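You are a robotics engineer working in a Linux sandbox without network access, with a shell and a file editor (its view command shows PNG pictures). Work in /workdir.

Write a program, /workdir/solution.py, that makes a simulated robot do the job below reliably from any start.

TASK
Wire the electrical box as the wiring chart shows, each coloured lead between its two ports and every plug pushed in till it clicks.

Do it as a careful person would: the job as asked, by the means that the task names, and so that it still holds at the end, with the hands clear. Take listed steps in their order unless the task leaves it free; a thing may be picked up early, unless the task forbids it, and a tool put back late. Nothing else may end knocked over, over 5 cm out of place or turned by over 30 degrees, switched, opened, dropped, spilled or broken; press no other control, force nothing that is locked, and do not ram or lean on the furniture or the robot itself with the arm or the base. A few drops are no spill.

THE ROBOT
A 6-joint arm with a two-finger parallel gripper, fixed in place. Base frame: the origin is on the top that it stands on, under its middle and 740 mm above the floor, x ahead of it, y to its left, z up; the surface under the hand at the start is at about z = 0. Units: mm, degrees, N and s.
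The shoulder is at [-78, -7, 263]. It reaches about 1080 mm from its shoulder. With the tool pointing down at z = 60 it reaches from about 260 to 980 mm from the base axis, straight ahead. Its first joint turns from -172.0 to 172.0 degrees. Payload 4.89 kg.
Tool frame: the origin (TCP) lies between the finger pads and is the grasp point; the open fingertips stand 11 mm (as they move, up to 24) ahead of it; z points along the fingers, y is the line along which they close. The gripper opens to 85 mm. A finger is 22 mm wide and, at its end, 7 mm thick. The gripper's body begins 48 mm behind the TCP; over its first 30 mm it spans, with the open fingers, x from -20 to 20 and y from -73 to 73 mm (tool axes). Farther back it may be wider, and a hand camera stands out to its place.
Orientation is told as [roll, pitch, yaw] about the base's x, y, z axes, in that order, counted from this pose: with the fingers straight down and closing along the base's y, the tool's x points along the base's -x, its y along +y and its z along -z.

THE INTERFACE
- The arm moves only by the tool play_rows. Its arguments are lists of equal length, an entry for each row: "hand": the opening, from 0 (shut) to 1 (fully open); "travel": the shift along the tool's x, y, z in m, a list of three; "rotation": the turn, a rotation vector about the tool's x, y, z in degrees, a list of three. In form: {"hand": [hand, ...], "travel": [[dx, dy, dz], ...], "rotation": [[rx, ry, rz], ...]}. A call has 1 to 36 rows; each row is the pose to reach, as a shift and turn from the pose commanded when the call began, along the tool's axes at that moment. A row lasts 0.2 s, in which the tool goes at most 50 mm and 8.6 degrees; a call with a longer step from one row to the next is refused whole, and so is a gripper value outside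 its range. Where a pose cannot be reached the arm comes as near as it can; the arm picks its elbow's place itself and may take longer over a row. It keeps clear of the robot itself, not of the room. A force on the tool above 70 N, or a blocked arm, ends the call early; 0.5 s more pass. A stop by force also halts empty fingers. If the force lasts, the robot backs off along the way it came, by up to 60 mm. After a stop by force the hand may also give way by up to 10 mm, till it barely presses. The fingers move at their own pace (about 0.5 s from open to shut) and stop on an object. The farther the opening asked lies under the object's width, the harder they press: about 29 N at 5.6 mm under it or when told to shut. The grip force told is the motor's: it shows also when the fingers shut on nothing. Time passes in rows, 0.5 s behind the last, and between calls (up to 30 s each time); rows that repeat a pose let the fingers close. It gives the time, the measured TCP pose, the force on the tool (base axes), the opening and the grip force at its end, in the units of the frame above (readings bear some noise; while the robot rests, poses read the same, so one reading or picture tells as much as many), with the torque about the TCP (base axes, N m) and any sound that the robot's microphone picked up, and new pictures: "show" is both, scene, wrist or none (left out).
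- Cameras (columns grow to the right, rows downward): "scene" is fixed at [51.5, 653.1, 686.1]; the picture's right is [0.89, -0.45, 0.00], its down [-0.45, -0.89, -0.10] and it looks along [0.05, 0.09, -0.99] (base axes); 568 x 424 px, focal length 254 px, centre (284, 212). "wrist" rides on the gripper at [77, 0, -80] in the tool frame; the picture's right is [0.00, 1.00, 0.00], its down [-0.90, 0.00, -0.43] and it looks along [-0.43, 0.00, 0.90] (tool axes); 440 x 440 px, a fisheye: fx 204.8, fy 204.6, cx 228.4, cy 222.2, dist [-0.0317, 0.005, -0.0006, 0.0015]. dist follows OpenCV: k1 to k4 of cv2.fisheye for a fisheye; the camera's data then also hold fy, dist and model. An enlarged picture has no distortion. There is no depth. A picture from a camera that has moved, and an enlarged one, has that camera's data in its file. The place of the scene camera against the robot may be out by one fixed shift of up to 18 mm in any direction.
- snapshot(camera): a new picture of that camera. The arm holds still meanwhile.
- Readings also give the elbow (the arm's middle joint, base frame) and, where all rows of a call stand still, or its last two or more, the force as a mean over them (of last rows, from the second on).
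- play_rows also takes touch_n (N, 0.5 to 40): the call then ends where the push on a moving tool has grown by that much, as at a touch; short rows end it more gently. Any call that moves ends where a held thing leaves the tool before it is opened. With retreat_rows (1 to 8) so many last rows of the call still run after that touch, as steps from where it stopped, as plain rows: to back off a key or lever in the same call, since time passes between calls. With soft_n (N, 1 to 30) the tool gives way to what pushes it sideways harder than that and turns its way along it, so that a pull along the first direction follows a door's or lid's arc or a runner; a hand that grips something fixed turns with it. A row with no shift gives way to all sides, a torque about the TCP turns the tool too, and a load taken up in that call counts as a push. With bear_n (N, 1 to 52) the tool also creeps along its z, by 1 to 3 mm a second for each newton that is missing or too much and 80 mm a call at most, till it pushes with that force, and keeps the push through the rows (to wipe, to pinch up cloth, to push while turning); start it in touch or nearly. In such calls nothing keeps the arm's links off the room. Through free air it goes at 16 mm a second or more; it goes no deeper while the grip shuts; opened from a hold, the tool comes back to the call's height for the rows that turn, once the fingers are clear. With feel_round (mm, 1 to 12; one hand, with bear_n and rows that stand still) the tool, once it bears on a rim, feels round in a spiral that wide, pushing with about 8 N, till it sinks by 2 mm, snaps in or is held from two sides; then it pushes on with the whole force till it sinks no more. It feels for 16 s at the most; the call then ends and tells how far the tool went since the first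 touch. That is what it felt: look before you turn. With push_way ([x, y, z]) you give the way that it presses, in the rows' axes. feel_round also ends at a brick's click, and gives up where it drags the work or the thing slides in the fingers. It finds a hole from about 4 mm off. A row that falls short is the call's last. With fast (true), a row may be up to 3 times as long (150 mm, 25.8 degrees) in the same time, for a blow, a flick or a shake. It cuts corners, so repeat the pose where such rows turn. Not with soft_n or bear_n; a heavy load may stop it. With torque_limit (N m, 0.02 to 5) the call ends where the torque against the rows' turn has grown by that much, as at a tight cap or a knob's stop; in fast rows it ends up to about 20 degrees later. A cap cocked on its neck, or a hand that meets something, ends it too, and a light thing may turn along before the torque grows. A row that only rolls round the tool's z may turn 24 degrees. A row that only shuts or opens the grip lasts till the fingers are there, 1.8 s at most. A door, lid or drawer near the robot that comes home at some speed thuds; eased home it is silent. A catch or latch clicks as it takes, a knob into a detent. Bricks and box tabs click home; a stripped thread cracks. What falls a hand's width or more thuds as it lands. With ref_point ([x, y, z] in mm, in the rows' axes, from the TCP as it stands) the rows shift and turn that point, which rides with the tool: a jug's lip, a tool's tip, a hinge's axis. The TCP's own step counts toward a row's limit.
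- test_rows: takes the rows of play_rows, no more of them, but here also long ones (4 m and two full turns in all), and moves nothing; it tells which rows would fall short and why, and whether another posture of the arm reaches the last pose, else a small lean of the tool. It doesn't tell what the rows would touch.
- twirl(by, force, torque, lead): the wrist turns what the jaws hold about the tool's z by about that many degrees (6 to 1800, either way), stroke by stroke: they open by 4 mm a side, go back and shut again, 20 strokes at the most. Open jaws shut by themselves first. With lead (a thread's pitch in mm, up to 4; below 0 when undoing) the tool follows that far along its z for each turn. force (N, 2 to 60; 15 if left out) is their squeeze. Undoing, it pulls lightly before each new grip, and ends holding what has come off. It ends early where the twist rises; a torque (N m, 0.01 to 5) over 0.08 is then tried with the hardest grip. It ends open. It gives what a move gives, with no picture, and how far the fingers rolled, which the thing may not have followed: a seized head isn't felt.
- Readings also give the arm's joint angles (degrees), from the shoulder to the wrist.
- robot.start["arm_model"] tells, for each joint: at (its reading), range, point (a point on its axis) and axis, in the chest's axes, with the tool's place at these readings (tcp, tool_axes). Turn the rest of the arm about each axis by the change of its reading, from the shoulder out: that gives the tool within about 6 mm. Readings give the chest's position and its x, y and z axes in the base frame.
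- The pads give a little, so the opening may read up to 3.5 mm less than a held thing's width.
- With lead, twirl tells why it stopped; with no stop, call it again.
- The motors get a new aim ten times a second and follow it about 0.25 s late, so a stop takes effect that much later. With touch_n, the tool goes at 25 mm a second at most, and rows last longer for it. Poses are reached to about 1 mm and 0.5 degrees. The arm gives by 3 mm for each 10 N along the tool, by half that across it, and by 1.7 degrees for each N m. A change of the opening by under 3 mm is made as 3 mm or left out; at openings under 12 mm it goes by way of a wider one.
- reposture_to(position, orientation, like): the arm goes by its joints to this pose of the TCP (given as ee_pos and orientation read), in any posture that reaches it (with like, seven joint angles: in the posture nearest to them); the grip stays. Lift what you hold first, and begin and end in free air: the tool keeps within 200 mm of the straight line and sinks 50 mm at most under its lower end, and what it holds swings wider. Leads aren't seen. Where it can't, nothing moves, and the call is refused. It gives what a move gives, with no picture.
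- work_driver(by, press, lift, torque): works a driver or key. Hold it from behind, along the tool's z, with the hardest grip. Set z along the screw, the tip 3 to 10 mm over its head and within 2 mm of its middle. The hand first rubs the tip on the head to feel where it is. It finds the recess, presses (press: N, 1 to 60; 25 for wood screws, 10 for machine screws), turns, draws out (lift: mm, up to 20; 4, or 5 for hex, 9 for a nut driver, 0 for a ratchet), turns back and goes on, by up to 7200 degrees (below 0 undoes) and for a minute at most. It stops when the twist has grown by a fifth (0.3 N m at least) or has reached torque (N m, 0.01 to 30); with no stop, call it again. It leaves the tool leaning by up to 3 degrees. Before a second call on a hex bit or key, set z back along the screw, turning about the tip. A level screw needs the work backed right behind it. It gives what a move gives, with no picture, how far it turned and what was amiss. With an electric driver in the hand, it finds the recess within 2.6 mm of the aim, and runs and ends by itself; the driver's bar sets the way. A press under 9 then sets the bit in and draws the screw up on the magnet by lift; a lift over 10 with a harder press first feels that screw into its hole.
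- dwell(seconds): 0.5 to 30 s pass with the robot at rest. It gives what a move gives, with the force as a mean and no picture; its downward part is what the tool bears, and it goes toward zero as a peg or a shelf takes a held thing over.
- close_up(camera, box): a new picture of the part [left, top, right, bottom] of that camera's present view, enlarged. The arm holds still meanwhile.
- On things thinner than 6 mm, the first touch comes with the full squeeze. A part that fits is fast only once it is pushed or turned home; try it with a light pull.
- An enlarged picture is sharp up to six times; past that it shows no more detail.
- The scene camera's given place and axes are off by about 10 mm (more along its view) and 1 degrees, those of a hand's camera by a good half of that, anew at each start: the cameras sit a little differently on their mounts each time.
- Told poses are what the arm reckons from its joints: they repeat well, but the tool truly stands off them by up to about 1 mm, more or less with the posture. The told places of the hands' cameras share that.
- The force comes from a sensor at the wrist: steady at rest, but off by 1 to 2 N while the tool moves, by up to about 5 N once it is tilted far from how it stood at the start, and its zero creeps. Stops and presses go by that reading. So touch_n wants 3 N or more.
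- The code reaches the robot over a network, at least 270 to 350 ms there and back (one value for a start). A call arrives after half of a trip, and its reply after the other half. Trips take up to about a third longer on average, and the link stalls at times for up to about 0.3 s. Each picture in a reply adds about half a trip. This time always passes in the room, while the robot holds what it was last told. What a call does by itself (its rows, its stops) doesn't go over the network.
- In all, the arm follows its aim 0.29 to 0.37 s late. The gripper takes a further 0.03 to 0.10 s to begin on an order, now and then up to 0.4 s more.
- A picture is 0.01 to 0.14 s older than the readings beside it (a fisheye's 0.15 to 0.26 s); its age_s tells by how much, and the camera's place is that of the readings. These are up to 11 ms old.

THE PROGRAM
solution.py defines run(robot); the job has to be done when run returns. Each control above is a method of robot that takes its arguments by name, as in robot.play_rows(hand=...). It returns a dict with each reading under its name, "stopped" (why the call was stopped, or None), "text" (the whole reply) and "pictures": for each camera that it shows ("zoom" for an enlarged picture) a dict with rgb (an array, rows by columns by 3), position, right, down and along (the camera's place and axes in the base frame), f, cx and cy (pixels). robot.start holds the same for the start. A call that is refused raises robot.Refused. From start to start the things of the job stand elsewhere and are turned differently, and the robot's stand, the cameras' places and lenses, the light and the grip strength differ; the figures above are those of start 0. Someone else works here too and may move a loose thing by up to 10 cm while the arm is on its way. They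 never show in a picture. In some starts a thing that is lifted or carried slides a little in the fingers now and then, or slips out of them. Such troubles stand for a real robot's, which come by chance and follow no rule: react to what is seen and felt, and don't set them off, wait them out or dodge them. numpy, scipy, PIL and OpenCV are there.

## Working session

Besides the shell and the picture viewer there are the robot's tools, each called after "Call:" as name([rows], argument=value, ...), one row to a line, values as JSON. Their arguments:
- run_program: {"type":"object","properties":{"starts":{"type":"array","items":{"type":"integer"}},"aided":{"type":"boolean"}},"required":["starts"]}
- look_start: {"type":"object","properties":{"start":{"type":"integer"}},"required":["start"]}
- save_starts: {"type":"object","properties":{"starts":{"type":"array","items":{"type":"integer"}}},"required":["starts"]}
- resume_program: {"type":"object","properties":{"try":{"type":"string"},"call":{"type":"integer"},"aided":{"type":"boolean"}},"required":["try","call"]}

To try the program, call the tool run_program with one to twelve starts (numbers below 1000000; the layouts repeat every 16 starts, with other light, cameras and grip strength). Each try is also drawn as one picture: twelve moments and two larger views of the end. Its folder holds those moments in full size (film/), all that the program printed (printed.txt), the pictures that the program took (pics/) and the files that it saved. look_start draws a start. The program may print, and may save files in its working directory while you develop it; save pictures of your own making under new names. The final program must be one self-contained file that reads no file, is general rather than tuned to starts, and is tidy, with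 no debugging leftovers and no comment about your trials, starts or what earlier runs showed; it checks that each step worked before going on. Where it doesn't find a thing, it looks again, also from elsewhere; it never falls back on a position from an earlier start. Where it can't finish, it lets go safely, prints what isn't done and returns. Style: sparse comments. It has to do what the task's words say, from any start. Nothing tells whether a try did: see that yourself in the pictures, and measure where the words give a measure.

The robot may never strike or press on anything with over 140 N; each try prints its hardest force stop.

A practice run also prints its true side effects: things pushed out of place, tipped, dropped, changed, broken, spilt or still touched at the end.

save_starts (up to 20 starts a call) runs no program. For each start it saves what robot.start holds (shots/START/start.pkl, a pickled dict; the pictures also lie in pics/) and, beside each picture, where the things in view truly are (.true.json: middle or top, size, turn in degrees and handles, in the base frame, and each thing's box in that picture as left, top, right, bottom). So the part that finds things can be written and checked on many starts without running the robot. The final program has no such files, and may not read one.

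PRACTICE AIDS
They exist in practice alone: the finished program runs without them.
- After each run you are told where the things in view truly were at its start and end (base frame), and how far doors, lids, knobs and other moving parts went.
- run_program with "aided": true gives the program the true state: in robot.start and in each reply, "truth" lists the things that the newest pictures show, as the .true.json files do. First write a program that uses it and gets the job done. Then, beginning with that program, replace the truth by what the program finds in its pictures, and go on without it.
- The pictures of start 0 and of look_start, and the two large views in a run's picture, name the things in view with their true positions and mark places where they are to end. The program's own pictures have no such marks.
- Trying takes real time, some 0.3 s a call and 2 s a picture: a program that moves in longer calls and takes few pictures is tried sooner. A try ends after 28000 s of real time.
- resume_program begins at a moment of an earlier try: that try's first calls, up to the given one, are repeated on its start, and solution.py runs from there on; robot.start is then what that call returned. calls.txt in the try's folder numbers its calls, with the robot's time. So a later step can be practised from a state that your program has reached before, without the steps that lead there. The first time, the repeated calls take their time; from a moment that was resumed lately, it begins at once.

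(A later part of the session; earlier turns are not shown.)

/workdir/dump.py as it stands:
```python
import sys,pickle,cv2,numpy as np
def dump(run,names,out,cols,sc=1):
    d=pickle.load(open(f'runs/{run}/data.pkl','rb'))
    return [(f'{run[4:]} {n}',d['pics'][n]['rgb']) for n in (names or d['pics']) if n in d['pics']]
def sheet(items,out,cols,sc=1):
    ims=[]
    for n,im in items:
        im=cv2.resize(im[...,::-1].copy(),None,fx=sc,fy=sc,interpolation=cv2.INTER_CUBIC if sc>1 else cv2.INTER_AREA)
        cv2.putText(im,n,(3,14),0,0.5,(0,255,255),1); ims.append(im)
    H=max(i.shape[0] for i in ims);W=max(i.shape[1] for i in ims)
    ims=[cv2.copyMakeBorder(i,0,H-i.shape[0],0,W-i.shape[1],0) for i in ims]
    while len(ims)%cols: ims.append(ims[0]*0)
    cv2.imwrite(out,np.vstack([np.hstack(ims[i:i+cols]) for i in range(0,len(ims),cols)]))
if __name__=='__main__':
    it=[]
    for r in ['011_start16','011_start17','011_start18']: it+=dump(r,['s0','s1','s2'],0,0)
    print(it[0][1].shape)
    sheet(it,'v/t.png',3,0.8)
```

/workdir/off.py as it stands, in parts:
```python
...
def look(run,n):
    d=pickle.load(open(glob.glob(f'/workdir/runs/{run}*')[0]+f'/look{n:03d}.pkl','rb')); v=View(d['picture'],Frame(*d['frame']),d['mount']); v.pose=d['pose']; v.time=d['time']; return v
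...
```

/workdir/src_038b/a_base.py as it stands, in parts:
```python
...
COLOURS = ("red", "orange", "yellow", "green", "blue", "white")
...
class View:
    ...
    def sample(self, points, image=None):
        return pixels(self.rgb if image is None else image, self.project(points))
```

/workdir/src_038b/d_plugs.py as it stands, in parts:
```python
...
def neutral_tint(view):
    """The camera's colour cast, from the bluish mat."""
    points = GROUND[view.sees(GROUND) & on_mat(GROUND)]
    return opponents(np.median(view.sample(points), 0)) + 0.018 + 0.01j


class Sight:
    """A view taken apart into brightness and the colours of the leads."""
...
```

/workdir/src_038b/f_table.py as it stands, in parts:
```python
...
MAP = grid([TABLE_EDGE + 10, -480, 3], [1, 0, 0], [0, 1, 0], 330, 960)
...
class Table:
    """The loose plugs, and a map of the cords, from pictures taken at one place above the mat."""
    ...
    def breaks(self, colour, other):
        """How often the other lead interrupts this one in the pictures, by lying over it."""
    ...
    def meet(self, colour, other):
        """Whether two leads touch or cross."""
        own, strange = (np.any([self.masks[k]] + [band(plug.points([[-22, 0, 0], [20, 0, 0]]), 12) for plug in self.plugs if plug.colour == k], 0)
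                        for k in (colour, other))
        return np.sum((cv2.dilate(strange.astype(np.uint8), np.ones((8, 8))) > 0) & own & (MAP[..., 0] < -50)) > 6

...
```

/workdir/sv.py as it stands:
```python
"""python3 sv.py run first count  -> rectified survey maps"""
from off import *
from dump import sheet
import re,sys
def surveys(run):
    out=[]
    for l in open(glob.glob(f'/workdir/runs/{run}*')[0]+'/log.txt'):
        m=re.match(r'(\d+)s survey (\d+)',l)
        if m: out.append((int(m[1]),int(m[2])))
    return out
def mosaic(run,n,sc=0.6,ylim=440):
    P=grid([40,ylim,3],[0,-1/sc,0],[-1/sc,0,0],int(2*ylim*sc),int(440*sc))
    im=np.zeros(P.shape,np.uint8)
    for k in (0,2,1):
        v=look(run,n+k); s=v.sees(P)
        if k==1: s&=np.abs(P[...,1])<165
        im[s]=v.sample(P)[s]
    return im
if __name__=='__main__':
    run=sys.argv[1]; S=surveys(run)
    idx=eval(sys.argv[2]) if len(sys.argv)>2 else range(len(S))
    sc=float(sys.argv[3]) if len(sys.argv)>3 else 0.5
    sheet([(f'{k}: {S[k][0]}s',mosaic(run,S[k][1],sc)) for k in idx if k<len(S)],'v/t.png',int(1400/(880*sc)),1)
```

```bash
cd /workdir && cut -c1-220 runs/049_start148/log.txt | head -150; cat t16.py
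```

```text
42s CAL [650.1 169.2 0.11 90.1] [0.15 -0.83 10.2 -0.43 0.16 -0.09] 0.13
56s chart [1 6 4 11 0 8 5 9 3 7 2 10] [153.0 -470.0 95.0]
60s survey 13 <red [-61.8 280.2 7.0 5.3 0.00 0.00] 0.91> <red [-59.4 227.9 7.0 3.6 0.00 0.00] 0.87> <orange [-94.0 153.9 7.0 5.7 0.00 0.00] 0.99> <orange [-87.3 102.3 7.0 8.7 0.00 0.00] 0.95> <yellow [-59.3 -155.4 7.0 8.
60s costs ((red 3.4 0 ) (orange 2.9 0 ) (yellow 15.3 1 ) (green 15.0 0 ) (blue 0.97 0 ) (white 5.7 0 ))
60s next <blue [-153.0 -144.8 7.0 -21.6 0.00 0.00] 0.89> 3
69s examine 16 <blue [-152.6 -145.0 7.0 -22.2 0.00 0.00] 0.96>
73s grasp <blue [-152.8 -144.9 7.2 -22.2 0.36 0.78] 0.40> 0.44 (0 35 0) -1.50 5.2 [0.00 0.00 45.0]
73s nearer 17 <blue [-152.6 -144.8 7.1 -22.2 0.39 0.75] 0.40>
79s width 18.0 [0.61 0.36 0.13 0.06 0.00 -0.08] [0.14 -0.21 2.1]
79s carry [-142.5 -193.4 280.0 -22.2] [-142.5 -193.4 390.0 -22.2] [-205.0 -162.0 390.0 -0.00] [-205.0 -154.0 302.0 -0.00] [-152.0 -10.0 230.0 15.0] [-116.0 53.0 165.0 25.0] [-100.0 -7.0 70.0 10.0] [-44.0 -32.0 47.5 0.00]
102s held 18 [0.27 0.22 -1.01 0.39 4.9 0.06] (0.46 0.46 0.46) 18.0
111s push -22.3 [3.5 0.90 0.90] 
113s press -14.9 [-12.4 4.5 7.4] heard: snap [-0.16 -0.43 0.12 -0.78 0.10]
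114s eased -14.9 [-6.8 4.2 8.3]
118s SEATED 3
124s survey 20 <red [-61.3 280.7 7.0 6.9 0.00 0.00] 0.92> <red [-58.9 228.0 7.0 4.1 0.00 0.00] 0.87> <orange [-93.7 153.7 7.0 6.0 0.00 0.00] 1.00> <orange [-87.0 102.1 7.0 8.8 0.00 0.00] 0.94> <yellow [-59.2 -155.2 7.0 7
124s costs ((red 8.2 0 ) (orange 5.6 0 ) (yellow 15.5 0 ) (green 10.5 0 ) (white 9.9 0 tug))
124s next <orange [-93.7 153.7 7.0 6.0 0.00 0.00] 1.00> 4
132s examine 23 <orange [-93.6 153.6 7.0 7.2 0.00 0.00] 1.15>
136s grasp <orange [-93.6 153.6 7.1 7.3 0.56 -0.49] 0.50> 0.08 (0 35 0) -1.50 1.50 [0.00 0.00 45.0]
136s nearer 24 <orange [-93.5 153.4 6.7 7.2 0.49 -0.83] 0.51>
143s width 18.0 [-0.45 -0.56 -0.37 0.09 -0.10 0.08] [0.42 -0.12 2.1]
143s carry [-90.0 102.1 280.0 7.2] [-90.0 102.1 390.0 7.2] [-209.2 -245.0 390.0 -25.0] [-209.2 -237.0 302.0 -25.0] [-152.0 -74.0 230.0 -10.0] [-116.0 -11.0 165.0 5.0] [-100.0 -71.0 70.0 5.0] [-44.0 -96.0 47.5 0.00]
169s held 25 [1.69 0.11 -2.0 0.30 2.2 -0.11] (0.47 0.47 0.47) 18.0
174s push -18.9 [-1.20 -0.70 1.00] 
176s press -14.4 [-16.1 3.5 7.0] heard: snap [-0.02 0.08 0.06 -1.46 0.08]
178s eased -14.4 [-9.9 2.0 9.0]
182s SEATED 4
188s survey 27 <red [-62.5 280.6 7.0 8.4 0.00 0.00] 0.90> <red [-58.9 228.4 7.0 3.5 0.00 0.00] 0.85> <orange [-265.6 -190.6 7.0 -108.3 0.00 0.00] 0.90> <yellow [-59.3 -155.4 7.0 7.5 0.00 0.00] 0.97> <yellow [-53.1 -206.8
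188s costs ((red 0.54 0 ) (yellow 0.83 0 ) (green 5.4 0 ) (white 1.51 0 ))
188s next <red [-62.5 280.6 7.0 8.4 0.00 0.00] 0.90> 1
196s examine 30 <red [-61.3 280.6 7.0 2.8 0.00 0.00] 1.04>
200s grasp <red [-61.4 280.6 7.2 2.4 1.82 -3.9] 0.46> 0.65 (0 35 0) -1.50 5.2 [0.00 0.00 45.0]
200s nearer 31 <red [-61.3 280.8 6.7 2.7 0.61 -1.42] 0.47>
206s width 18.0 [-0.24 0.58 -0.17 -0.20 0.00 0.00] [0.33 0.07 1.87]
206s carry [-90.0 228.4 280.0 2.7] [-90.0 228.4 390.0 2.7] [-205.0 -34.0 390.0 -0.00] [-205.0 -26.0 302.0 -0.00] [-152.0 118.0 230.0 15.0] [-116.0 181.0 165.0 25.0] [-100.0 121.0 70.0 10.0] [-44.0 96.0 47.5 0.00]
231s held 32 [0.97 -0.15 0.24 -0.01 0.07 -0.01] (0.50 0.50 0.50) 18.0
240s push -18.8 [-0.40 -0.50 1.00] 
242s press -14.9 [-17.0 2.5 7.3] heard: snap [-0.41 0.30 0.19 -1.73 0.07]
243s eased -14.7 [-7.4 1.61 9.0]
248s SEATED 1
255s survey 35 <red [-254.1 6.4 7.0 -101.5 0.00 0.00] 0.88> <orange [-265.4 -190.4 7.0 -109.3 0.00 0.00] 0.89> <yellow [-59.2 -155.1 7.0 7.8 0.00 0.00] 0.98> <yellow [-53.0 -206.8 7.0 6.4 0.00 0.00] 0.89> <green [-181.1 
255s costs ((yellow 0.43 0 ) (green 14.5 0 tug) (white 4.4 0 ))
255s next <yellow [-59.2 -155.1 7.0 7.8 0.00 0.00] 0.98> 0
262s examine 38 <yellow [-59.7 -155.0 7.0 7.1 0.00 0.00] 1.18>
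266s grasp <yellow [-60.0 -155.0 7.4 7.2 1.13 0.90] 0.51> 0.07 (0 35 0) -1.50 1.50 [0.00 0.00 45.0]
266s nearer 39 <yellow [-59.8 -155.0 6.8 7.2 0.85 0.33] 0.54>
272s width 18.0 [-0.51 0.02 -0.07 -0.13 0.30 -0.24] [-0.05 0.18 1.92]
272s carry [-90.0 -206.8 280.0 7.2] [-90.0 -206.8 390.0 7.2] [-205.0 30.0 390.0 -0.00] [-205.0 38.0 302.0 -0.00] [-152.0 182.0 230.0 15.0] [-116.0 245.0 165.0 25.0] [-100.0 185.0 70.0 10.0] [-44.0 160.0 47.5 0.00]
297s held 40 [1.91 0.19 -0.78 0.28 6.3 -0.14] (0.48 0.48 0.48) 18.0
299s held 41 [-0.31 0.05 -0.19 -0.10 0.15 0.13] (0.52 0.52 0.52) 18.0
308s push -18.5 [-0.60 -0.10 1.40] 
310s press -14.3 [-17.3 3.2 7.2] heard: snap [0.30 0.47 0.24 -1.78 0.03]
312s eased -14.4 [-6.0 1.61 8.8]
316s SEATED 0
323s survey 44 <red [-254.5 7.9 7.0 -129.2 0.00 0.00] 0.83> <orange [-265.7 -190.6 7.0 -109.0 0.00 0.00] 0.91> <yellow [-259.3 39.8 7.0 -115.1 0.00 0.00] 0.90> <green [-181.4 111.3 7.0 60.1 0.00 0.00] 0.72> <green [-170.
323s costs ((green 9.5 0 tug) (white 12.0 0 tug))
333s survey 49 <red [-251.8 5.4 7.0 -110.5 0.00 0.00] 0.93> <orange [-266.1 -190.2 7.0 -110.3 0.00 0.00] 0.81> <yellow [-258.9 39.1 7.0 -113.5 0.00 0.00] 0.87> <green [-170.6 99.1 7.0 53.1 0.00 0.00] 0.74> <green [-180.5
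333s costs ((green 9.5 0 tug) (white 12.0 0 tug))
339s survey 52 <red [-254.1 7.9 7.0 -128.8 0.00 0.00] 0.84> <orange [-265.7 -190.6 7.0 -108.3 0.00 0.00] 0.89> <yellow [-259.0 39.7 7.0 -115.1 0.00 0.00] 0.91> <green [-170.6 99.9 7.0 54.2 0.00 0.00] 0.73> <green [-181.2
348s TUG green [-263.9 -26.0 24.5 -127.9 -0.00 0.00] 181.3 [-181.2 111.1 7.0] [-145.0 -230.0 27.5 -97.9 0.00 0.00]
352s TROUBLE stopped in row 10: the force on the tool changed by as much as was asked; the commanded pose now lies on the row's line, as far along as the tool got
365s survey 58 <red [-250.2 6.8 7.0 -124.1 0.00 0.00] 0.89> <orange [-265.5 -190.3 7.0 -107.6 0.00 0.00] 0.89> <yellow [-258.6 39.8 7.0 -113.6 0.00 0.00] 0.94> <green [-170.5 99.9 7.0 53.9 0.00 0.00] 0.73> <green [-181.4
365s costs ((green 12.9 0 tug) (white 14.5 0 ))
375s survey 63 <red [-252.1 8.9 7.0 -126.2 0.00 0.00] 0.71> <orange [-266.0 -190.7 7.0 -108.4 0.00 0.00] 0.84> <yellow [-259.6 39.2 7.0 -113.6 0.00 0.00] 0.84> <green [-181.8 112.1 7.0 59.3 0.00 0.00] 0.72> <green [-170.
375s costs ((green 12.9 0 tug) (white 14.7 0 ))
381s survey 66 <red [-250.1 6.9 7.0 -124.2 0.00 0.00] 0.90> <orange [-265.8 -190.7 7.0 -108.8 0.00 0.00] 0.88> <yellow [-258.8 39.6 7.0 -112.7 0.00 0.00] 0.95> <green [-170.4 100.2 7.0 54.2 0.00 0.00] 0.73> <green [-181.
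390s TUG green [-256.6 -26.6 24.5 -123.2 -0.00 0.00] 199.5 [-170.4 100.2 7.0] [-160.0 -210.0 27.5 -93.2 0.00 0.00]
394s TROUBLE stopped in row 11: the force on the tool changed by as much as was asked; the commanded pose now lies on the row's line, as far along as the tool got
408s survey 72 <red [-251.4 9.2 7.0 -119.9 0.00 0.00] 0.86> <orange [-265.2 -190.4 7.0 -108.9 0.00 0.00] 0.90> <yellow [-258.9 40.0 7.0 -115.5 0.00 0.00] 0.95> <green [-170.3 100.2 7.0 54.2 0.00 0.00] 0.71> <green [-181.
408s costs ((green 16.3 0 tug) (white 14.0 0 ))
408s next <white [-19.4 -290.3 7.0 13.4 0.00 0.00] 0.80> 2
415s examine 75 <white [-19.6 -290.5 7.0 13.3 0.00 0.00] 0.96>
419s grasp <white [-19.5 -290.5 6.9 13.4 1.06 -0.80] 0.43> 3.3 (0 35 0) -6 5.2 [0.00 0.00 45.0]
419s nearer 76 <white [-19.4 -290.5 6.9 13.4 0.33 -0.13] 0.40>
425s width 18.4 [0.17 -0.49 -0.07 -0.23 0.20 0.16] [0.40 0.16 1.44]
425s carry [-90.0 -136.0 280.0 5.4] [-90.0 -136.0 360.0 5.4] [-205.0 -98.0 360.0 -0.00] [-205.0 -90.0 302.0 -0.00] [-152.0 54.0 230.0 15.0] [-116.0 117.0 165.0 25.0] [-100.0 57.0 70.0 10.0] [-44.0 32.0 47.5 0.00]
448s held 77 [1.57 -0.28 -0.07 -0.25 3.8 -0.03] (0.53 0.56 0.56) 18.0
456s push -18.6 [-0.20 -0.30 1.10] 
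458s press -14.0 [-16.2 2.9 6.5] heard: snap [-0.53 -0.40 -0.16 -1.67 -0.14]
460s eased -14.0 [-8.1 1.61 7.3]
464s SEATED 2
471s survey 80 <red [-251.8 10.0 7.0 -119.7 0.00 0.00] 0.83> <orange [-265.6 -190.8 7.0 -108.6 0.00 0.00] 0.90> <yellow [-261.5 40.9 7.0 -116.1 0.00 0.00] 0.96> <green [-179.4 99.2 7.0 145.1 0.00 0.00] 0.64> <green [-202
471s costs ((green 1.70 0 ))
471s next <green [-202.2 51.2 7.0 -116.0 0.00 0.00] 0.47> 5
479s examine 83
479s TROUBLE the plug is not where it was
493s survey 86 <red [-251.6 9.8 7.0 -117.5 0.00 0.00] 0.85> <orange [-265.5 -190.6 7.0 -109.2 0.00 0.00] 0.90> <yellow [-261.2 40.5 7.0 -114.7 0.00 0.00] 0.96> <green [-179.4 99.3 7.0 144.7 0.00 0.00] 0.64> <green [-202.
493s costs ((green 3.0 0 ))
493s next <green [-202.0 50.9 7.0 -115.9 0.00 0.00] 0.49> 5
501s examine 89
501s TROUBLE the plug is not where it was
515s survey 92 <red [-251.6 9.7 7.0 -118.6 0.00 0.00] 0.83> <orange [-265.7 -190.8 7.0 -107.7 0.00 0.00] 0.88> <yellow [-261.3 40.4 7.0 -115.2 0.00 0.00] 0.95> <green [-182.8 111.5 7.0 66.4 0.00 0.00] 0.68> <green [-169.
515s costs ((green 17.1 0 tug))
524s survey 97 <red [-251.8 9.2 7.0 -116.2 0.00 0.00] 0.79> <orange [-265.6 -191.1 7.0 -109.9 0.00 0.00] 0.87> <yellow [-261.6 39.2 7.0 -115.1 0.00 0.00] 0.91> <green [-181.4 110.0 7.0 64.7 0.00 0.00] 0.67> <green [-169.
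524s costs ((green 17.1 0 tug))
530s survey 100 <red [-251.8 9.9 7.0 -119.9 0.00 0.00] 0.84> <orange [-265.7 -190.7 7.0 -108.7 0.00 0.00] 0.88> <yellow [-261.5 40.6 7.0 -116.0 0.00 0.00] 0.96> <green [-179.3 99.3 7.0 138.5 0.00 0.00] 0.64> <green [-202
539s TUG green [-245.5 -40.1 24.5 -120.4 -0.00 0.00] 175.7 [-202.0 51.0 7.0] [-130.0 -230.0 27.5 -90.4 0.00 0.00]
544s cord 9.4 3.6
563s survey 106 <red [-252.0 9.2 7.0 -118.9 0.00 0.00] 0.91> <orange [-243.6 -248.0 7.0 -125.4 0.00 0.00] 0.95> <yellow [-261.6 40.2 7.0 -115.3 0.00 0.00] 0.96> <green [-162.3 -58.2 7.0 111.9 0.00 0.00] 0.84> <green [-20
563s costs ((green 2.5 0 ))
563s next <green [-205.4 -82.9 7.0 126.2 0.00 0.00] 0.82> 5
576s examine 109 <green [-208.2 -80.3 7.0 128.0 0.00 0.00] 0.72>
576s TROUBLE the plug lies on its side; its partner may do better
594s survey 112 <red [-251.5 9.5 7.0 -119.0 0.00 0.00] 0.90> <orange [-242.8 -247.9 7.0 -127.5 0.00 0.00] 0.95> <yellow [-261.0 40.6 7.0 -114.8 0.00 0.00] 0.96> <green [-162.0 -58.0 7.0 111.2 0.00 0.00] 0.82> <green [-20
594s costs ((green 10.4 0 ))
594s next <green [-162.0 -58.0 7.0 111.2 0.00 0.00] 0.82> 5
607s examine 115 <green [-163.3 -52.6 7.0 -65.5 0.00 0.00] 0.71>
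607s TROUBLE the plug lies on its side; its partner may do better
626s survey 118 <red [-252.0 9.3 7.0 -119.4 0.00 0.00] 0.91> <orange [-243.1 -248.1 7.0 -127.4 0.00 0.00] 0.95> <yellow [-261.6 40.2 7.0 -115.2 0.00 0.00] 0.96> <green [-162.3 -57.9 7.0 112.1 0.00 0.00] 0.85> <green [-20
626s costs ((green 9.3 0 ))
626s next <green [-205.1 -83.0 7.0 126.2 0.00 0.00] 0.81> 5
639s examine 121 <green [-208.1 -80.8 7.0 127.9 0.00 0.00] 0.72>
642s grasp <green [-205.9 -81.7 9.1 125.7 0.11 89.7] 0.42> 2.4 (0 0 0) 0 5.2 [0.00 0.00 45.0]
642s nearer 122 <green [-205.9 -81.8 9.2 125.6 -0.01 89.9] 0.44>
648s width 14.0 [0.38 -0.27 -0.01 0.05 -0.30 0.00] [-0.45 -0.19 0.39]
648s carry [-132.3 -57.9 280.0 125.6] [-132.3 -57.9 390.0 125.6] [-205.0 -210.0 390.0 -0.00] [-205.0 -202.0 302.0 -0.00] [-152.0 -138.0 230.0 15.0] [-116.0 -75.0 165.0 25.0] [-100.0 -135.0 70.0 10.0] [-80.0 -135.0 30.0 0
677s ROLL -52.0
686s STAGED
694s survey 125 <red [-252.0 9.3 7.0 -119.7 0.00 0.00] 0.90> <orange [-238.9 -244.7 7.0 -114.2 0.00 0.00] 0.87> <yellow [-261.5 40.2 7.0 -115.1 0.00 0.00] 0.96> <green [-72.0 -141.0 7.0 -6.0 0.00 0.00] 0.89> <green [-265
694s costs ((green -0.77 0 ))
694s next <green [-72.0 -141.0 7.0 -6.0 0.00 0.00] 0.89> 5
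700s examine 128 <green [-71.4 -140.1 7.0 -14.0 0.00 0.00] 0.78>
700s TROUBLE the plug lies on its side; its partner may do better
711s survey 131 <red [-251.8 9.9 7.0 -119.9 0.00 0.00] 0.91> <orange [-238.9 -245.0 7.0 -114.3 0.00 0.00] 0.87> <yellow [-261.3 40.6 7.0 -114.9 0.00 0.00] 0.95> <green [-265.4 -192.5 7.0 -102.9 0.00 0.00] 0.87> <green [-
711s costs ((green 10.6 0 ))
711s next <green [-265.4 -192.5 7.0 -102.9 0.00 0.00] 0.87> 5
720s examine 134 <green [-266.8 -192.8 7.0 -102.5 0.00 0.00] 0.80>
720s TROUBLE the plug lies on its side; its partner may do better
733s survey 137 <red [-252.1 9.7 7.0 -120.7 0.00 0.00] 0.90> <orange [-238.8 -244.3 7.0 -114.2 0.00 0.00] 0.87> <yellow [-261.7 40.8 7.0 -116.4 0.00 0.00] 0.97> <green [-71.6 -140.7 7.0 -6.1 0.00 0.00] 0.88> <green [-265
733s costs ((green 8.8 0 ))
733s next <green [-71.6 -140.7 7.0 -6.1 0.00 0.00] 0.88> 5
739s examine 140 <green [-71.4 -138.0 7.0 -9.0 0.00 0.00] 0.77>
743s grasp <green [-72.9 -139.1 8.9 -11.4 0.06 89.6] 0.38> 2.5 (0 15 0) 0 1.50 [0.00 0.00 45.0]
743s nearer 141 <green [-73.1 -139.0 8.9 -11.4 -0.06 89.6] 0.33>
749s width 14.0 [0.32 0.26 0.34 0.31 -0.20 -0.10] [0.02 -0.38 0.84]
749s carry [-100.0 -160.0 70.0 0.00] [-100.0 -160.0 30.0 0.00]
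754s ROLL -52.0
763s STAGED
770s survey 144 <red [-251.8 9.4 7.0 -118.8 0.00 0.00] 0.92> <orange [-238.6 -244.3 7.0 -113.8 0.00 0.00] 0.85> <yellow [-261.3 40.6 7.0 -115.0 0.00 0.00] 0.96> <green [-95.1 -166.2 7.0 -18.3 0.00 0.00] 0.84> <green [-26
770s costs ((green 0.43 0 ))
770s next <green [-95.1 -166.2 7.0 -18.3 0.00 0.00] 0.84> 5
777s examine 147 <green [-94.2 -162.7 7.0 -22.7 0.00 0.00] 0.68>
777s TROUBLE the plug lies on its side; its partner may do better
788s gauge 0:0.5/-0.4/0.47 1:0.7/-0.4/0.43 2:0.5/0.2/0.40 3:0.5/-0.3/0.46 4:0.6/0.2/0.43
792s survey 152 <red [-251.8 9.1 7.0 -119.2 0.00 0.00] 0.90> <orange [-238.7 -245.0 7.0 -115.0 0.00 0.00] 0.89> <yellow [-261.8 39.4 7.0 -115.3 0.00 0.00] 0.95> <green [-266.2 -192.4 7.0 -95.9 0.00 0.00] 0.87> <green [-9
792s costs ((red 13.9 1 ) (orange 10.1 1 ) (yellow 0.70 0 ) (blue 18.2 2 ) (white -0.67 0 ))
792s next <white [-168.0 -97.1 7.0 -32.9 0.00 0.00] 0.79> 10
799s examine 155 <white [-167.7 -96.6 7.0 144.3 0.00 0.00] 0.82>
808s grasp <white [-167.7 -96.5 6.8 144.5 2.4 3.9] 0.41> 4.2 (0 -30 0) 0 5.2 [0.00 0.00 45.0]
from sv import *
items=[]
for a in sys.argv[1:]:
    run,ks=a.split(':'); S=surveys(run)
    items+=[(f'{run[-2:]} {k}: {S[k][0]}s',mosaic(run,S[k][1],0.52)) for k in eval(ks+',') if k<len(S)]
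sheet(items,'v/t.png',3,1)
```

```bash
cd /workdir && python3 t16.py 049_start148:0,4,11,16,19,22 && cat t17.py sv.py | head -60
```

```text
from off import *
from dump import sheet
items=[]
for a in sys.argv[1:]:
    run,ks=a.split(':')
    for k in eval(ks+','):
        v=look(run,k); items.append((f'{run[-2:]} {k} {v.time:.0f}s',cv2.resize(v.rgb,(340,340),interpolation=cv2.INTER_AREA)))
sheet(items,'v/t.png',4,1)
"""python3 sv.py run first count  -> rectified survey maps"""
from off import *
from dump import sheet
import re,sys
def surveys(run):
    out=[]
    for l in open(glob.glob(f'/workdir/runs/{run}*')[0]+'/log.txt'):
        m=re.match(r'(\d+)s survey (\d+)',l)
        if m: out.append((int(m[1]),int(m[2])))
    return out
def mosaic(run,n,sc=0.6,ylim=440):
    P=grid([40,ylim,3],[0,-1/sc,0],[-1/sc,0,0],int(2*ylim*sc),int(440*sc))
    im=np.zeros(P.shape,np.uint8)
    for k in (0,2,1):
        v=look(run,n+k); s=v.sees(P)
        if k==1: s&=np.abs(P[...,1])<165
        im[s]=v.sample(P)[s]
    return im
if __name__=='__main__':
    run=sys.argv[1]; S=surveys(run)
    idx=eval(sys.argv[2]) if len(sys.argv)>2 else range(len(S))
    sc=float(sys.argv[3]) if len(sys.argv)>3 else 0.5
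    sheet([(f'{k}: {S[k][0]}s',mosaic(run,S[k][1],sc)) for k in idx if k<len(S)],'v/t.png',int(1400/(880*sc)),1)
```

View /workdir/v/t.png

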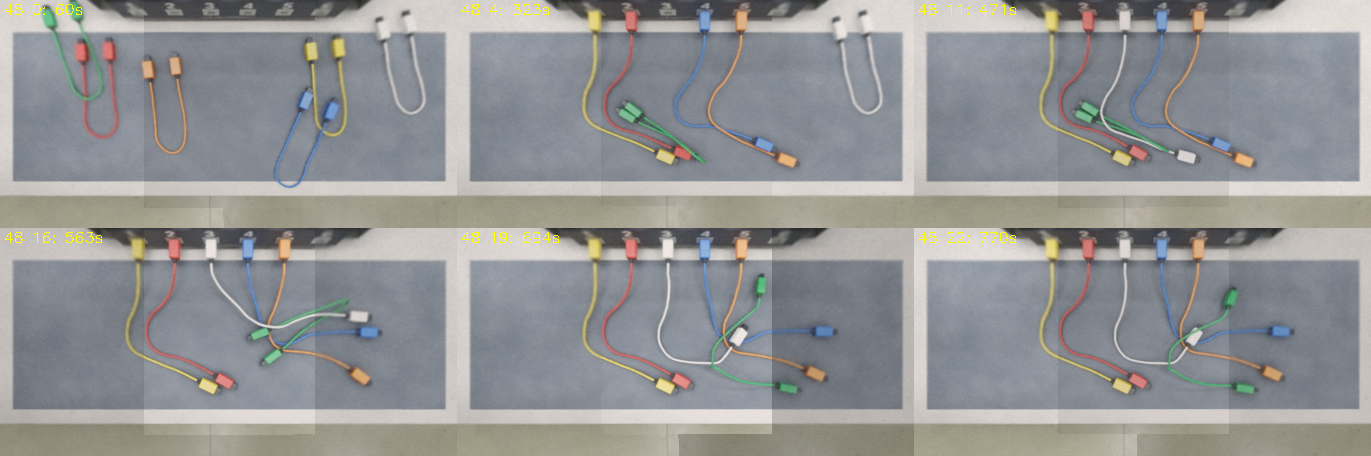

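```bash
cd /workdir && cat off.py | head -50; cat > t50.py <<'E'
from off import *
from dump import sheet
items=[]
for a in sys.argv[1:]:
    run,ks=a.split(':')
    for k in eval(ks+','):
        v=look(run,k); items.append((f'{run[-2:]} {k} {v.time:.0f}s',cv2.resize(v.rgb,(640,640),interpolation=cv2.INTER_CUBIC)))
sheet(items,'v/t.png',2,1)
E
python3 t50.py 049_start148:27,30
```

```text
import pickle,glob,sys,os
import numpy as np
np.set_printoptions(precision=2,suppress=True,linewidth=170)
G={}
for f in sorted(glob.glob('/workdir/src/[a-h]_*.py')): exec(compile(open(f).read(),f,'exec'),G)
globals().update(G)
def load(run):
    d=pickle.load(open(f'/workdir/runs/{run}/data.pkl','rb'))
    fr=Frame(*d['frame']); d['F']=fr
    d['V']={k:View(p,fr,d['mount']) for k,p in d['pics'].items()}
    T=[]
    tr=[d['truth'][i] for i in sorted(d['truth']) if i<3]
    seen={}
    for t in tr:
        for th in (t['things'] if isinstance(t,dict) else t or []):
            if 'plug' in th['name']: seen[(th['name'],tuple(th['centre']))]=th
    for th in seen.values():
        c=fr.axes.T@(th['centre']-fr.origin); h=wrap(th['yaw']+90-fr.values[3])
        T.append((th['name'].split()[0],c-5.5*ahead(h),h))
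    d['T']=T
    return d
RUNS=[os.path.basename(os.path.dirname(p)) for p in sorted(glob.glob('/workdir/runs/*/data.pkl'))]
def look(run,n):
    d=pickle.load(open(glob.glob(f'/workdir/runs/{run}*')[0]+f'/look{n:03d}.pkl','rb')); v=View(d['picture'],Frame(*d['frame']),d['mount']); v.pose=d['pose']; v.time=d['time']; return v
def nlooks(run): return len(glob.glob(f'/workdir/runs/{run}*/look*.pkl'))
```

View /workdir/v/t.png

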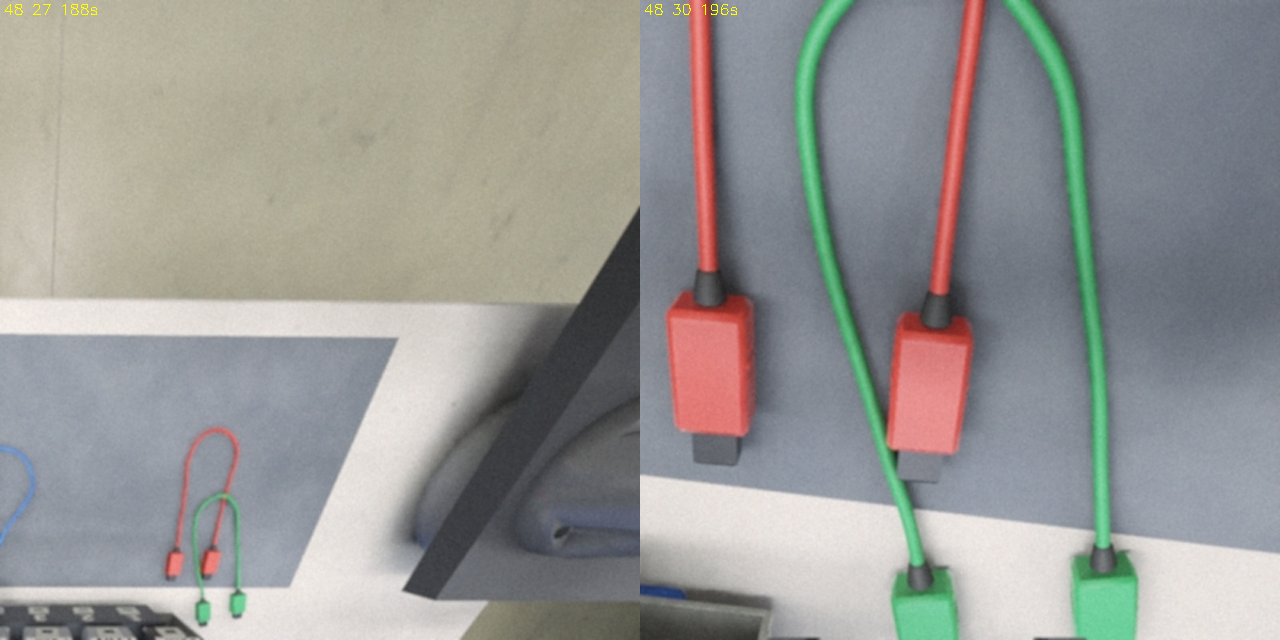

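```bash
cd /workdir && cat src/z_debug.py; cat > t51.py <<'E'
from sv import *
def table(run,n,wanted=[2]*6,reach=470):
    vs=[look(run,n+k) for k in range(3)]
    first=surveys(run)[0][1]
    tint=neutral_tint(look(run,first+1))
    sights=[Sight(v,tint) for v in vs]
    spans=[(135, reach), (-165, 165), (-reach, -135)]
    return Table(sights,spans,wanted,[],[],lambda p:0)
if __name__=='__main__':
    run=sys.argv[1]; items=[]
    for k in eval(sys.argv[2]+','):
        n=surveys(run)[k][1]
        T=table(run,n)
        print(k,[(COLOURS[a],COLOURS[b],T.breaks(a,b),T.breaks(b,a)) for a in range(6) for b in range(a) if T.meet(a,b)])
        cols=np.array([(255,0,0),(255,140,0),(255,255,0),(0,200,0),(0,80,255),(255,255,255)])
        im=np.zeros((*MAP.shape[:2],3),np.uint8)
        for c in range(6): im[T.masks[c]]=cols[c]
        y0=int(sys.argv[3])
        raw=T.sights[0 if y0>0 else 2].view.sample(MAP)
        for x in (im,raw): items.append((str(k),cv2.resize(x[480+y0-80:480+y0+80,150:310],None,fx=3,fy=3,interpolation=cv2.INTER_NEAREST)))
    sheet(items,'v/t.png',2,1)
E
python3 t51.py 049_start148 0,2 270
```

```text
import pickle as _pk
_n = [0]
def log(*a):
    def f(x):
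        if isinstance(x, Plug): return f"<{COLOURS[x.colour]} {f(x.pose)} {x.score:.2f}>"
        if isinstance(x, np.ndarray): return "[" + " ".join(f(v) for v in x.tolist()) + "]"
        if isinstance(x, (list, tuple)): return "(" + " ".join(f(v) for v in x) + ")"
        if isinstance(x, (float, np.floating)): return f"{x:.2f}" if abs(x) < 2 else f"{x:.1f}"
        return str(x)
    with open("log.txt", "a") as o: print(f"{_arm[0].reading['time']:.0f}s" if _arm else "", *[f(x) for x in a], file=o)
_arm = []
_init = Arm.__init__
def _new(self, robot):
    _init(self, robot); _arm.append(self)
Arm.__init__ = _new
_look = Arm.look
def _keep(self, *a, **k):
    v = _look(self, *a, **k); _n[0] += 1
    _pk.dump(dict(picture=v.picture, frame=self.frame.values, mount=self.mount, pose=self.pose, time=self.reading["time"]), open(f"look{_n[0]:03d}.pkl", "wb"))
    v.number = _n[0]
    return v
Arm.look = _keep

_play = Arm._play
def _told(self, rows, **k):
    s = _play(self, rows, **k)
    if s and "touch_n" not in k: log("STOP", s[:60], rows[-1], self.pose, self.force)
    return s
Arm._play = _told
0 [('green', 'red', 1, 1), ('blue', 'yellow', 0, 1)]
2 [('orange', 'red', 0, 0), ('green', 'red', 1, 1), ('blue', 'red', 0, 0), ('blue', 'orange', 1, 0)]
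```

View /workdir/v/t.png

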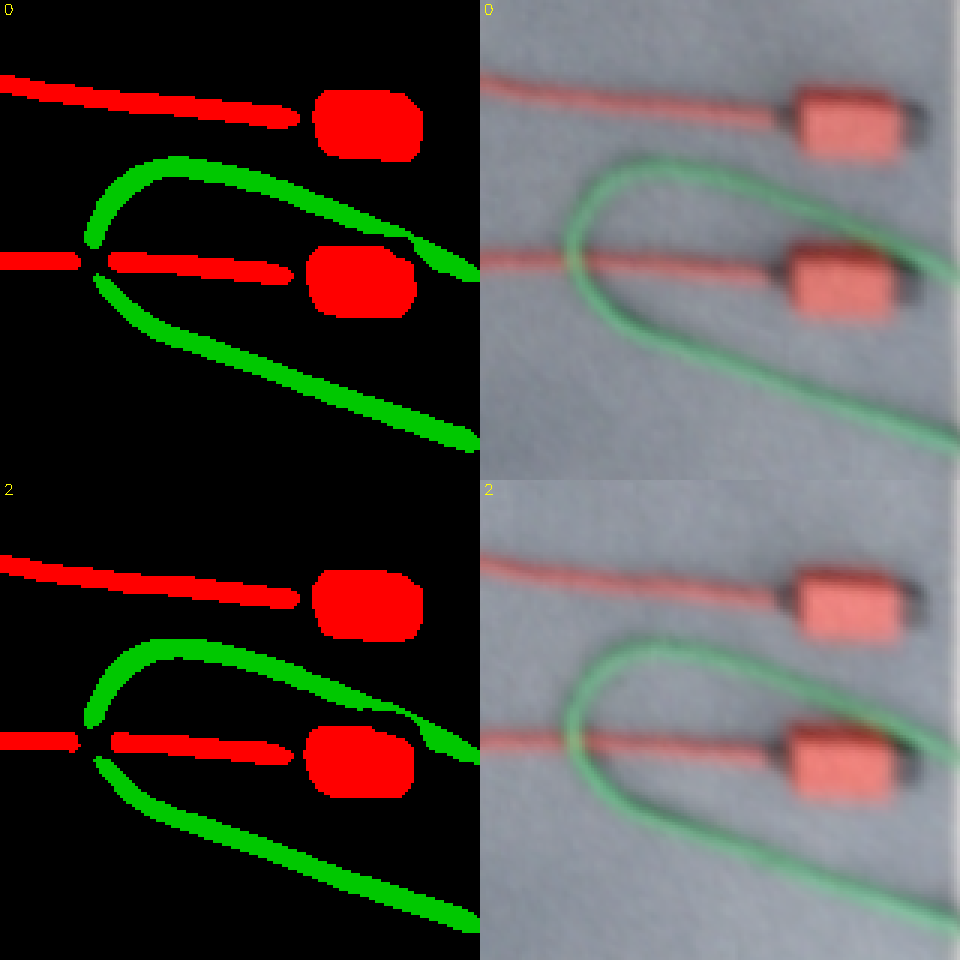

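```bash
cd /workdir && cat t43.py | head -30; cat src/c_bench.py | sed -n 1,140p; grep -h CAL runs/04[29]_*/log.txt | cut -c1-45 | sort -u | head -30; cat mkroll.py src/y_resume.py src/x_roll_body.py
```

```text
import pickle,numpy as np,time
exec(open('solution.py').read().split('# ---------------------------------------------------------------- holding')[0])
C,TRUE=pickle.load(open('cases.pkl','rb')); t=time.time()
R=np.array([(s,np.linalg.norm((f.values-TRUE[s%16])[:2]),abs(wrap(f.values[3]-TRUE[s%16][3]))) for s,p in C.items() for f in mat_frames(p)[:1]])
print(R[np.argsort(-R[:,1])[:6]].round(),(time.time()-t)/len(C))


# ---------------------------------------------------------------- finding the bench and the ports

COARSE, SPAN = 12.0, 115
WORKSHOP = grid([-SPAN * COARSE, -SPAN * COARSE, 0], [COARSE, 0, 0], [0, COARSE, 0], 2 * SPAN + 1, 2 * SPAN + 1)


def ground_layers(picture):
    """A picture laid on the plane of the table: grey mat against white top, and blue wall or warm floor."""
    view = View(picture, Frame())
    rgb, seen = view.sample(WORKSHOP).astype(np.float32) + 4, view.sees(WORKSHOP)
    near = rgb[seen & (np.linalg.norm(WORKSHOP, axis=2) < 1000)]
    if len(near):
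        rgb /= np.median(near[near.mean(1) >= np.percentile(near.mean(1), 90)], 0)
    light, cool = rgb.mean(2), np.log(rgb[..., 2] / rgb[..., 0])
    mat = (light > 0.3) & (light < 0.75) & (cool > -0.03) & (cool < 0.35)
    top = (light > 0.78) & (abs(cool) < 0.15)
    return (np.dstack([1.0 * mat - top, cool > 0.6, (cool < -0.1) & (light > 0.3)]) * seen[..., None]).astype(np.float32)


def mat_frames(pictures):
    """The two bench frames that fit the mat, the likelier first: the wall is behind it, the floor before it."""
    layers = sum(ground_layers(picture) for picture in pictures)
    deep, wide = (2 * int(half / COARSE) + 1 for half in MAT_HALF)
    found = []
    for heading in np.arange(0, 180, 3.0):
        spin = cv2.getRotationMatrix2D((SPAN, SPAN), heading, 1)
        mat, wall, floor = np.moveaxis(cv2.warpAffine(layers, spin, layers.shape[:2]), 2, 0)
        inner, outer = (cv2.boxFilter(mat, -1, (deep + rim, wide + rim), normalize=False, borderType=cv2.BORDER_CONSTANT)
                        for rim in (0, 8))
        score = inner / (deep * wide) - (outer - inner) / (8 * (deep + wide + 8))
        v, u = np.unravel_index(np.argmax(score), score.shape)
        across = WORKSHOP[0, :, 0] - WORKSHOP[0, u, 0]
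        rear = 4 * wall * (abs(across) > 510) - floor * (abs(across) > 190)
        facing = np.sum((rear * np.sign(across) * (abs(across) < 800))[max(v - wide // 2, 0):v + wide // 2])
        found.append((score[v, u], turn([heading, 0, 0]) @ WORKSHOP[v, u], heading - 180 * (facing < 0)))
    _, middle, heading = max(found, key=lambda fit: fit[0])
    return [Frame(*(middle - MAT_MIDDLE * ahead(h)), wrap(h)) for h in (heading, heading + 180)]


def hole_response(view, middle, half_y, half_z, scale):
    """How much each place of the port face around a point looks like a dark hole in a light frame."""
    y, z = np.meshgrid(np.arange(-10 * scale, 10 * scale + 1), np.arange(-8 * scale, 8 * scale + 1))
    hole = np.clip(6.2 * scale - abs(y) + 0.5, 0, 1) * np.clip(4.2 * scale - abs(z) + 0.5, 0, 1)
    pattern = cv2.GaussianBlur((1 - hole).astype(np.float32), (0, 0), 0.4 * scale)
    points = grid(middle + [0, -half_y - 10, -half_z - 8], [0, 1 / scale, 0], [0, 0, 1 / scale],
                  2 * (half_y + 10) * scale + 1, 2 * (half_z + 8) * scale + 1)
    face = view.sample(points, view.rgb.astype(np.float32).mean(2))
    response = cv2.matchTemplate(face, pattern, cv2.TM_CCOEFF_NORMED)
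    inner = points[8 * scale:-8 * scale, 10 * scale:-10 * scale]
    return response * view.sees(inner, 6), inner


def first_ports(view):
    """Matches the holes in a wide picture to the pattern of ports: {port: pixel}."""
    response, points = hole_response(view, np.array([0, 0, 70.0]), 330, 110, 2)
    peaks = points[(response > 0.72) & (response == cv2.dilate(response, np.ones((21, 21))))][:80]
    holes, model = peaks[:, 1] + 1j * peaks[:, 2], PORTS[:, 1] + 1j * PORTS[:, 2]
    best, best_score = {}, 7.0
    for (a, b), (i, j) in itertools.product(itertools.permutations(holes, 2), ((0, 4), (1, 5), (1, 4), (7, 10))):
        scale = (b - a) / (model[j] - model[i])
        if not 0.75 < abs(scale) < 1.3 or abs(np.angle(scale)) > 0.25:
            continue
        gaps = np.abs((a + scale * (model - model[i]))[:, None] - holes)
        score = np.sum(np.clip(1.3 - gaps.min(1) / 8, 0, 1))
        if score > best_score:
            best_score = score
            best = {k: view.project(peaks[gaps[k].argmin()]) for k in range(12) if gaps[k].min() < 8}
    return best


def port_pixels(view, reach):
    """The exact pixel of each port that shows within reach (mm) of where it is expected."""
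    found = {}
    for k in np.flatnonzero(view.sees(PORTS, 10)):
        response, points = hole_response(view, PORTS[k], reach, reach, 4)
        v, u = np.unravel_index(np.argmax(response), response.shape)
        if response[v, u] > 0.88 and 0 < v < response.shape[0] - 1 and 0 < u < response.shape[1] - 1:
            fine = [0.5 * (a - c) / (a - 2 * b + c) for a, b, c in (response[v, u - 1:u + 2], response[v - 1:v + 2, u])]
            found[k] = view.project(points[v, u] + np.array([0, *fine]) / 4)
    return found


def adjust(sightings, frame, mount):
    """The bench frame and the camera's mount that best explain all sightings of the ports."""
    def residuals(values):
        errors = [View(picture, Frame(*values[:4]), values[4:]).project(PORTS[list(found)]) - list(found.values())
                  for picture, found in sightings if found]
        return np.concatenate([np.concatenate(errors).ravel(), values[2:3] / 3, values[4:7] / 30, values[7:] / 2])
    fit = least_squares(residuals, np.concatenate([frame.values, mount]), loss="soft_l1", f_scale=0.5)
    return Frame(*fit.x[:4]), fit.x[4:], float(np.sqrt(np.mean(fit.fun ** 2)))


FURNITURE = (Block((0, -248, 0), (75, 248, 168)), Block((75, -230, 0), (150, 230, 120)),
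             Block((345, -900, 0), (400, 900, 1000)))
CHART_ROOM = Block((-110, -260, -300), (230, 235, 3), (20, -480, 95, -5, 58, 0))
CALIBRATION_POSES = ((-170, 0, 200, 0, 35, 0), (-110, 90, 140, 0, 45, 0), (-110, 50, 150, -35, 35, 0),
                     (-110, 0, 230, 0, 5, 0), (-110, -60, 150, 35, 35, 0), (-110, -90, 140, 0, 45, 0),
                     (-90, 0, 110, 0, 35, 0), (-130, 60, 120, 180, -55, 0), (-130, -60, 120, 180, -55, 0))


def find_box(arm):
    """Finds the box from afar, then looks at its ports from several sides to calibrate the camera."""
    pictures = list(arm.robot.start["pictures"].values())
    for aside in (0, 120, -120, 0):
        for arm.frame in mat_frames(pictures):
            way = [raised(arm.pose, 360), pose_at([-200, aside, 350], 0, 10)]
            if not arm.reaches(way) or arm.follow(way, opening=FULL_OPEN, rest=1):
                continue
            view = arm.look(PORTS, 30)
            sightings = [(view.picture, first_ports(view))]
            if sightings[0][1]:
                arm.frame, arm.mount, _ = adjust(sightings, arm.frame, np.zeros(6))
                arm.solids = [*FURNITURE, CHART_ROOM]
                if calibrate(arm, sightings):
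                    return
        arm.follow([raised(arm.pose, 360) + [0, 0, 0, 90, 0, 0]], rest=1)
        pictures = [arm.robot.snapshot(camera=camera)["pictures"][camera] for camera in ("scene", "wrist")]
    raise Trouble("the box was not found")


def calibrate(arm, sightings):
    for pose in np.array(CALIBRATION_POSES, float):
        if not arm.travel(pose, FULL_OPEN, heights=(0, 230)):
            continue
        facing = pose[1] - pose[0] * math.tan(math.radians(pose[3]))
        view = arm.look(PORTS[np.abs(PORTS[:, 1] - facing) < min(200, 40 + 0.8 * pose[2])], 10)
        sightings.append((view.picture, port_pixels(view, 12)))
        arm.frame, arm.mount, _ = adjust(sightings, arm.frame, arm.mount)
    sightings = [(picture, port_pixels(View(picture, arm.frame, arm.mount), 3)) for picture, _ in sightings]
    if sum(len(found) >= 4 for _, found in sightings) < 4:
        return False
    arm.frame, arm.mount, error = adjust(sightings, arm.frame, arm.mount)
    log("CAL", arm.frame.values, arm.mount, error)
    return error < 0.8
39s CAL [219.0 600.5 0.45 -0.03] [-2.6 -1.72 
40s CAL [218.0 599.9 1.02 -0.05] [-4.8 6.1 -1
40s CAL [649.3 -30.4 0.65 90.0] [-2.4 -2.7 2.
41s CAL [218.3 600.4 0.91 -0.05] [-1.16 -2.0 
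41s CAL [219.3 600.7 0.82 0.02] [-2.2 -1.74 0
41s CAL [543.7 233.2 0.50 -45.1] [-0.58 2.8 1
41s CAL [600.4 -219.5 0.47 -90.0] [3.9 0.25 -
41s CAL [649.7 169.3 0.13 90.0] [3.9 2.3 7.1 
42s CAL [599.4 -81.3 0.37 90.1] [-2.4 3.5 3.1
42s CAL [599.5 -218.9 -0.13 -90.1] [0.34 5.5 
42s CAL [599.9 -219.1 0.16 -90.0] [-2.0 -3.4 
42s CAL [600.0 -219.7 0.39 -89.9] [-0.79 -5.6
42s CAL [600.0 -81.4 0.64 90.1] [-4.9 -1.48 3
42s CAL [649.5 -218.5 0.03 -90.0] [-0.47 0.96
42s CAL [650.1 169.2 0.11 90.1] [0.15 -0.83 1
42s CAL [650.3 169.4 0.28 90.0] [-4.5 4.5 4.7
42s CAL [650.7 169.4 0.54 90.0] [-1.84 2.6 -1
43s CAL [339.9 -578.8 -0.06 -134.9] [5.5 -0.3
43s CAL [599.3 -219.1 0.09 -90.0] [-2.2 0.30 
43s CAL [649.4 -219.5 0.69 -90.0] [4.7 -1.13 
44s CAL [268.7 -579.0 0.49 -135.0] [-1.20 0.8
44s CAL [339.8 -578.7 -0.11 -134.8] [5.3 -0.4
45s CAL [338.9 -578.6 0.31 -135.0] [1.45 3.7 
import sys,re,glob
run,t,variants=sys.argv[1],int(sys.argv[2]),sys.argv[3]
L=open(f'runs/{run}/log.txt').read()
cal=re.search(r'CAL \[([^\]]*)\] \[([^\]]*)\]',L)
m=re.search(rf'\n{t}s next <(\w+) \[([^\]]*)\]',L)
ex=int(re.search(r'\n(\d+)s examine',L[m.end():])[1])
calls=[l.split() for l in open(f'runs/{run}/calls.txt')]
call=[c[0] for c in calls if c[3]=='close_up' and abs(float(c[1])-ex)<1.6][0]
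tup=lambda s:tuple(map(float,s.split()))
src=open('src/y_resume.py').read()+f'''

FRAME,MOUNT,COL,POSE={tup(cal[1])},{tup(cal[2])},COLOURS.index("{m[1]}"),{tup(m[2])}
VARIANTS={variants}
'''+open('src/x_roll_body.py').read()
open('src/x_roll.py','w').write(src)
print(run,'call',call)

def resumed(robot, frame, mount):
    class R:
        def __getattr__(self, k): return getattr(robot, k)
    r = R(); r.start = dict(robot.start)
    r.start["pictures"] = robot.snapshot(camera="wrist")["pictures"]
    if "ee_pos" not in r.start: r.start.update({k: v for k, v in robot.dwell(seconds=0.5).items() if k != "pictures"})
    r.start["arm_model"] = {'range': [[-170.0, 170.0], [-95.0, 112.0], [0.0, 0.0], [2.0, 164.0], [-66.0, 273.0], [-170.0, 170.0], [-175.0, 175.0]], 'point': [[60.0, 0.0, 0.0], [-77.8, -6.7, 0.0], [-77.8, -6.7, 0.0], [46.7, 128.8, 404.9], [28.1, 512.8, 328.5], [-98.7, 506.7, 328.5], [-103.6, 606.7, 228.6]], 'axis': [[0.0, 0.0, 1.0], [-0.9988, -0.0485, 0.0], [0.0, 0.0, 0.0], [-0.9988, -0.0485, 0.0], [0.9988, 0.0485, 0.0], [0.0485, -0.9988, -0.001], [0.0001, 0.001, -1.0]], 'tcp': [-103.6, 606.8, 86.6]}
    r.start["chest position"] = [0.0, 0.0, 263.1]
    arm = Arm(r); arm.frame = Frame(*frame); arm.mount = np.array(mount); arm.solids = list(FURNITURE)
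    return arm

def run(robot):
    arm = resumed(robot, FRAME, MOUNT); arm.opening = GRASP_OPENING
    job = Job.__new__(Job); job.arm = arm; job.seated = {}; job.furniture = list(arm.solids)
    job.hand = hand = Hand(arm, neutral_tint(arm.look(GROUND)))
    plug = Plug(COL, POSE)
    for variant in VARIANTS + [None]:
        plug, sight = job.examine(plug)
        print("seen", plug.pose.round(), plug.on_side, round(plug.score, 2))
        if not plug.on_side or variant is None:
            return
        for flip in (0, 180):
            grasp = Grasp(0, 0, flip, 0, 5.2)
            if arm.travel(shifted(grasp.pose(plug), 45 * UP), GRASP_OPENING, then=[grasp.pose(plug)]):
                break
        plug = settle_plug(plug, [sight, hand.look(plug.place + CORNERS * [30, 30, 7])])
        hand.close_on(plug, grasp, 45 * UP)
        (x, y, h), *variant = variant
        old = plug
        at = lambda z, roll, pitch=0: pose_at([x, y, z], h, pitch, roll)
        way = [raised(hand.plug_pose, 45), at(45, 0)] + [at(*p) for p in variant]
        poses = [compose(p, hand.grip) for p in way]
        print(variant, "width", arm.width, "clear", round(arm.clearance(arm.line(poses[0], poses[1:], 15.0), 18)), "reach", arm.reaches(poses))
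        if arm.clearance(arm.line(poses[0], poses[1:], 15.0), 18) < 0 or not arm.reaches(poses):
            hand.release(); continue
        plug = Plug(COL, at(7, 0))
        for p in way[:-1]:
            hand.move([p], step=25, rest=3)
        hand.move([shifted(way[-1], 12 * UP)], step=15)
        print("touch", hand.move([way[-1]], step=4, touch_n=4, rest=2), hand.plug_pose.round())
        hand.look(plug.place + CORNERS * [60, 60, 30])
        arm.grip(GRASP_OPENING)
        hand.look(plug.place + CORNERS * [60, 60, 30])
        hand.release()
        hand.look(plug.place + CORNERS * [60, 60, 30])
```

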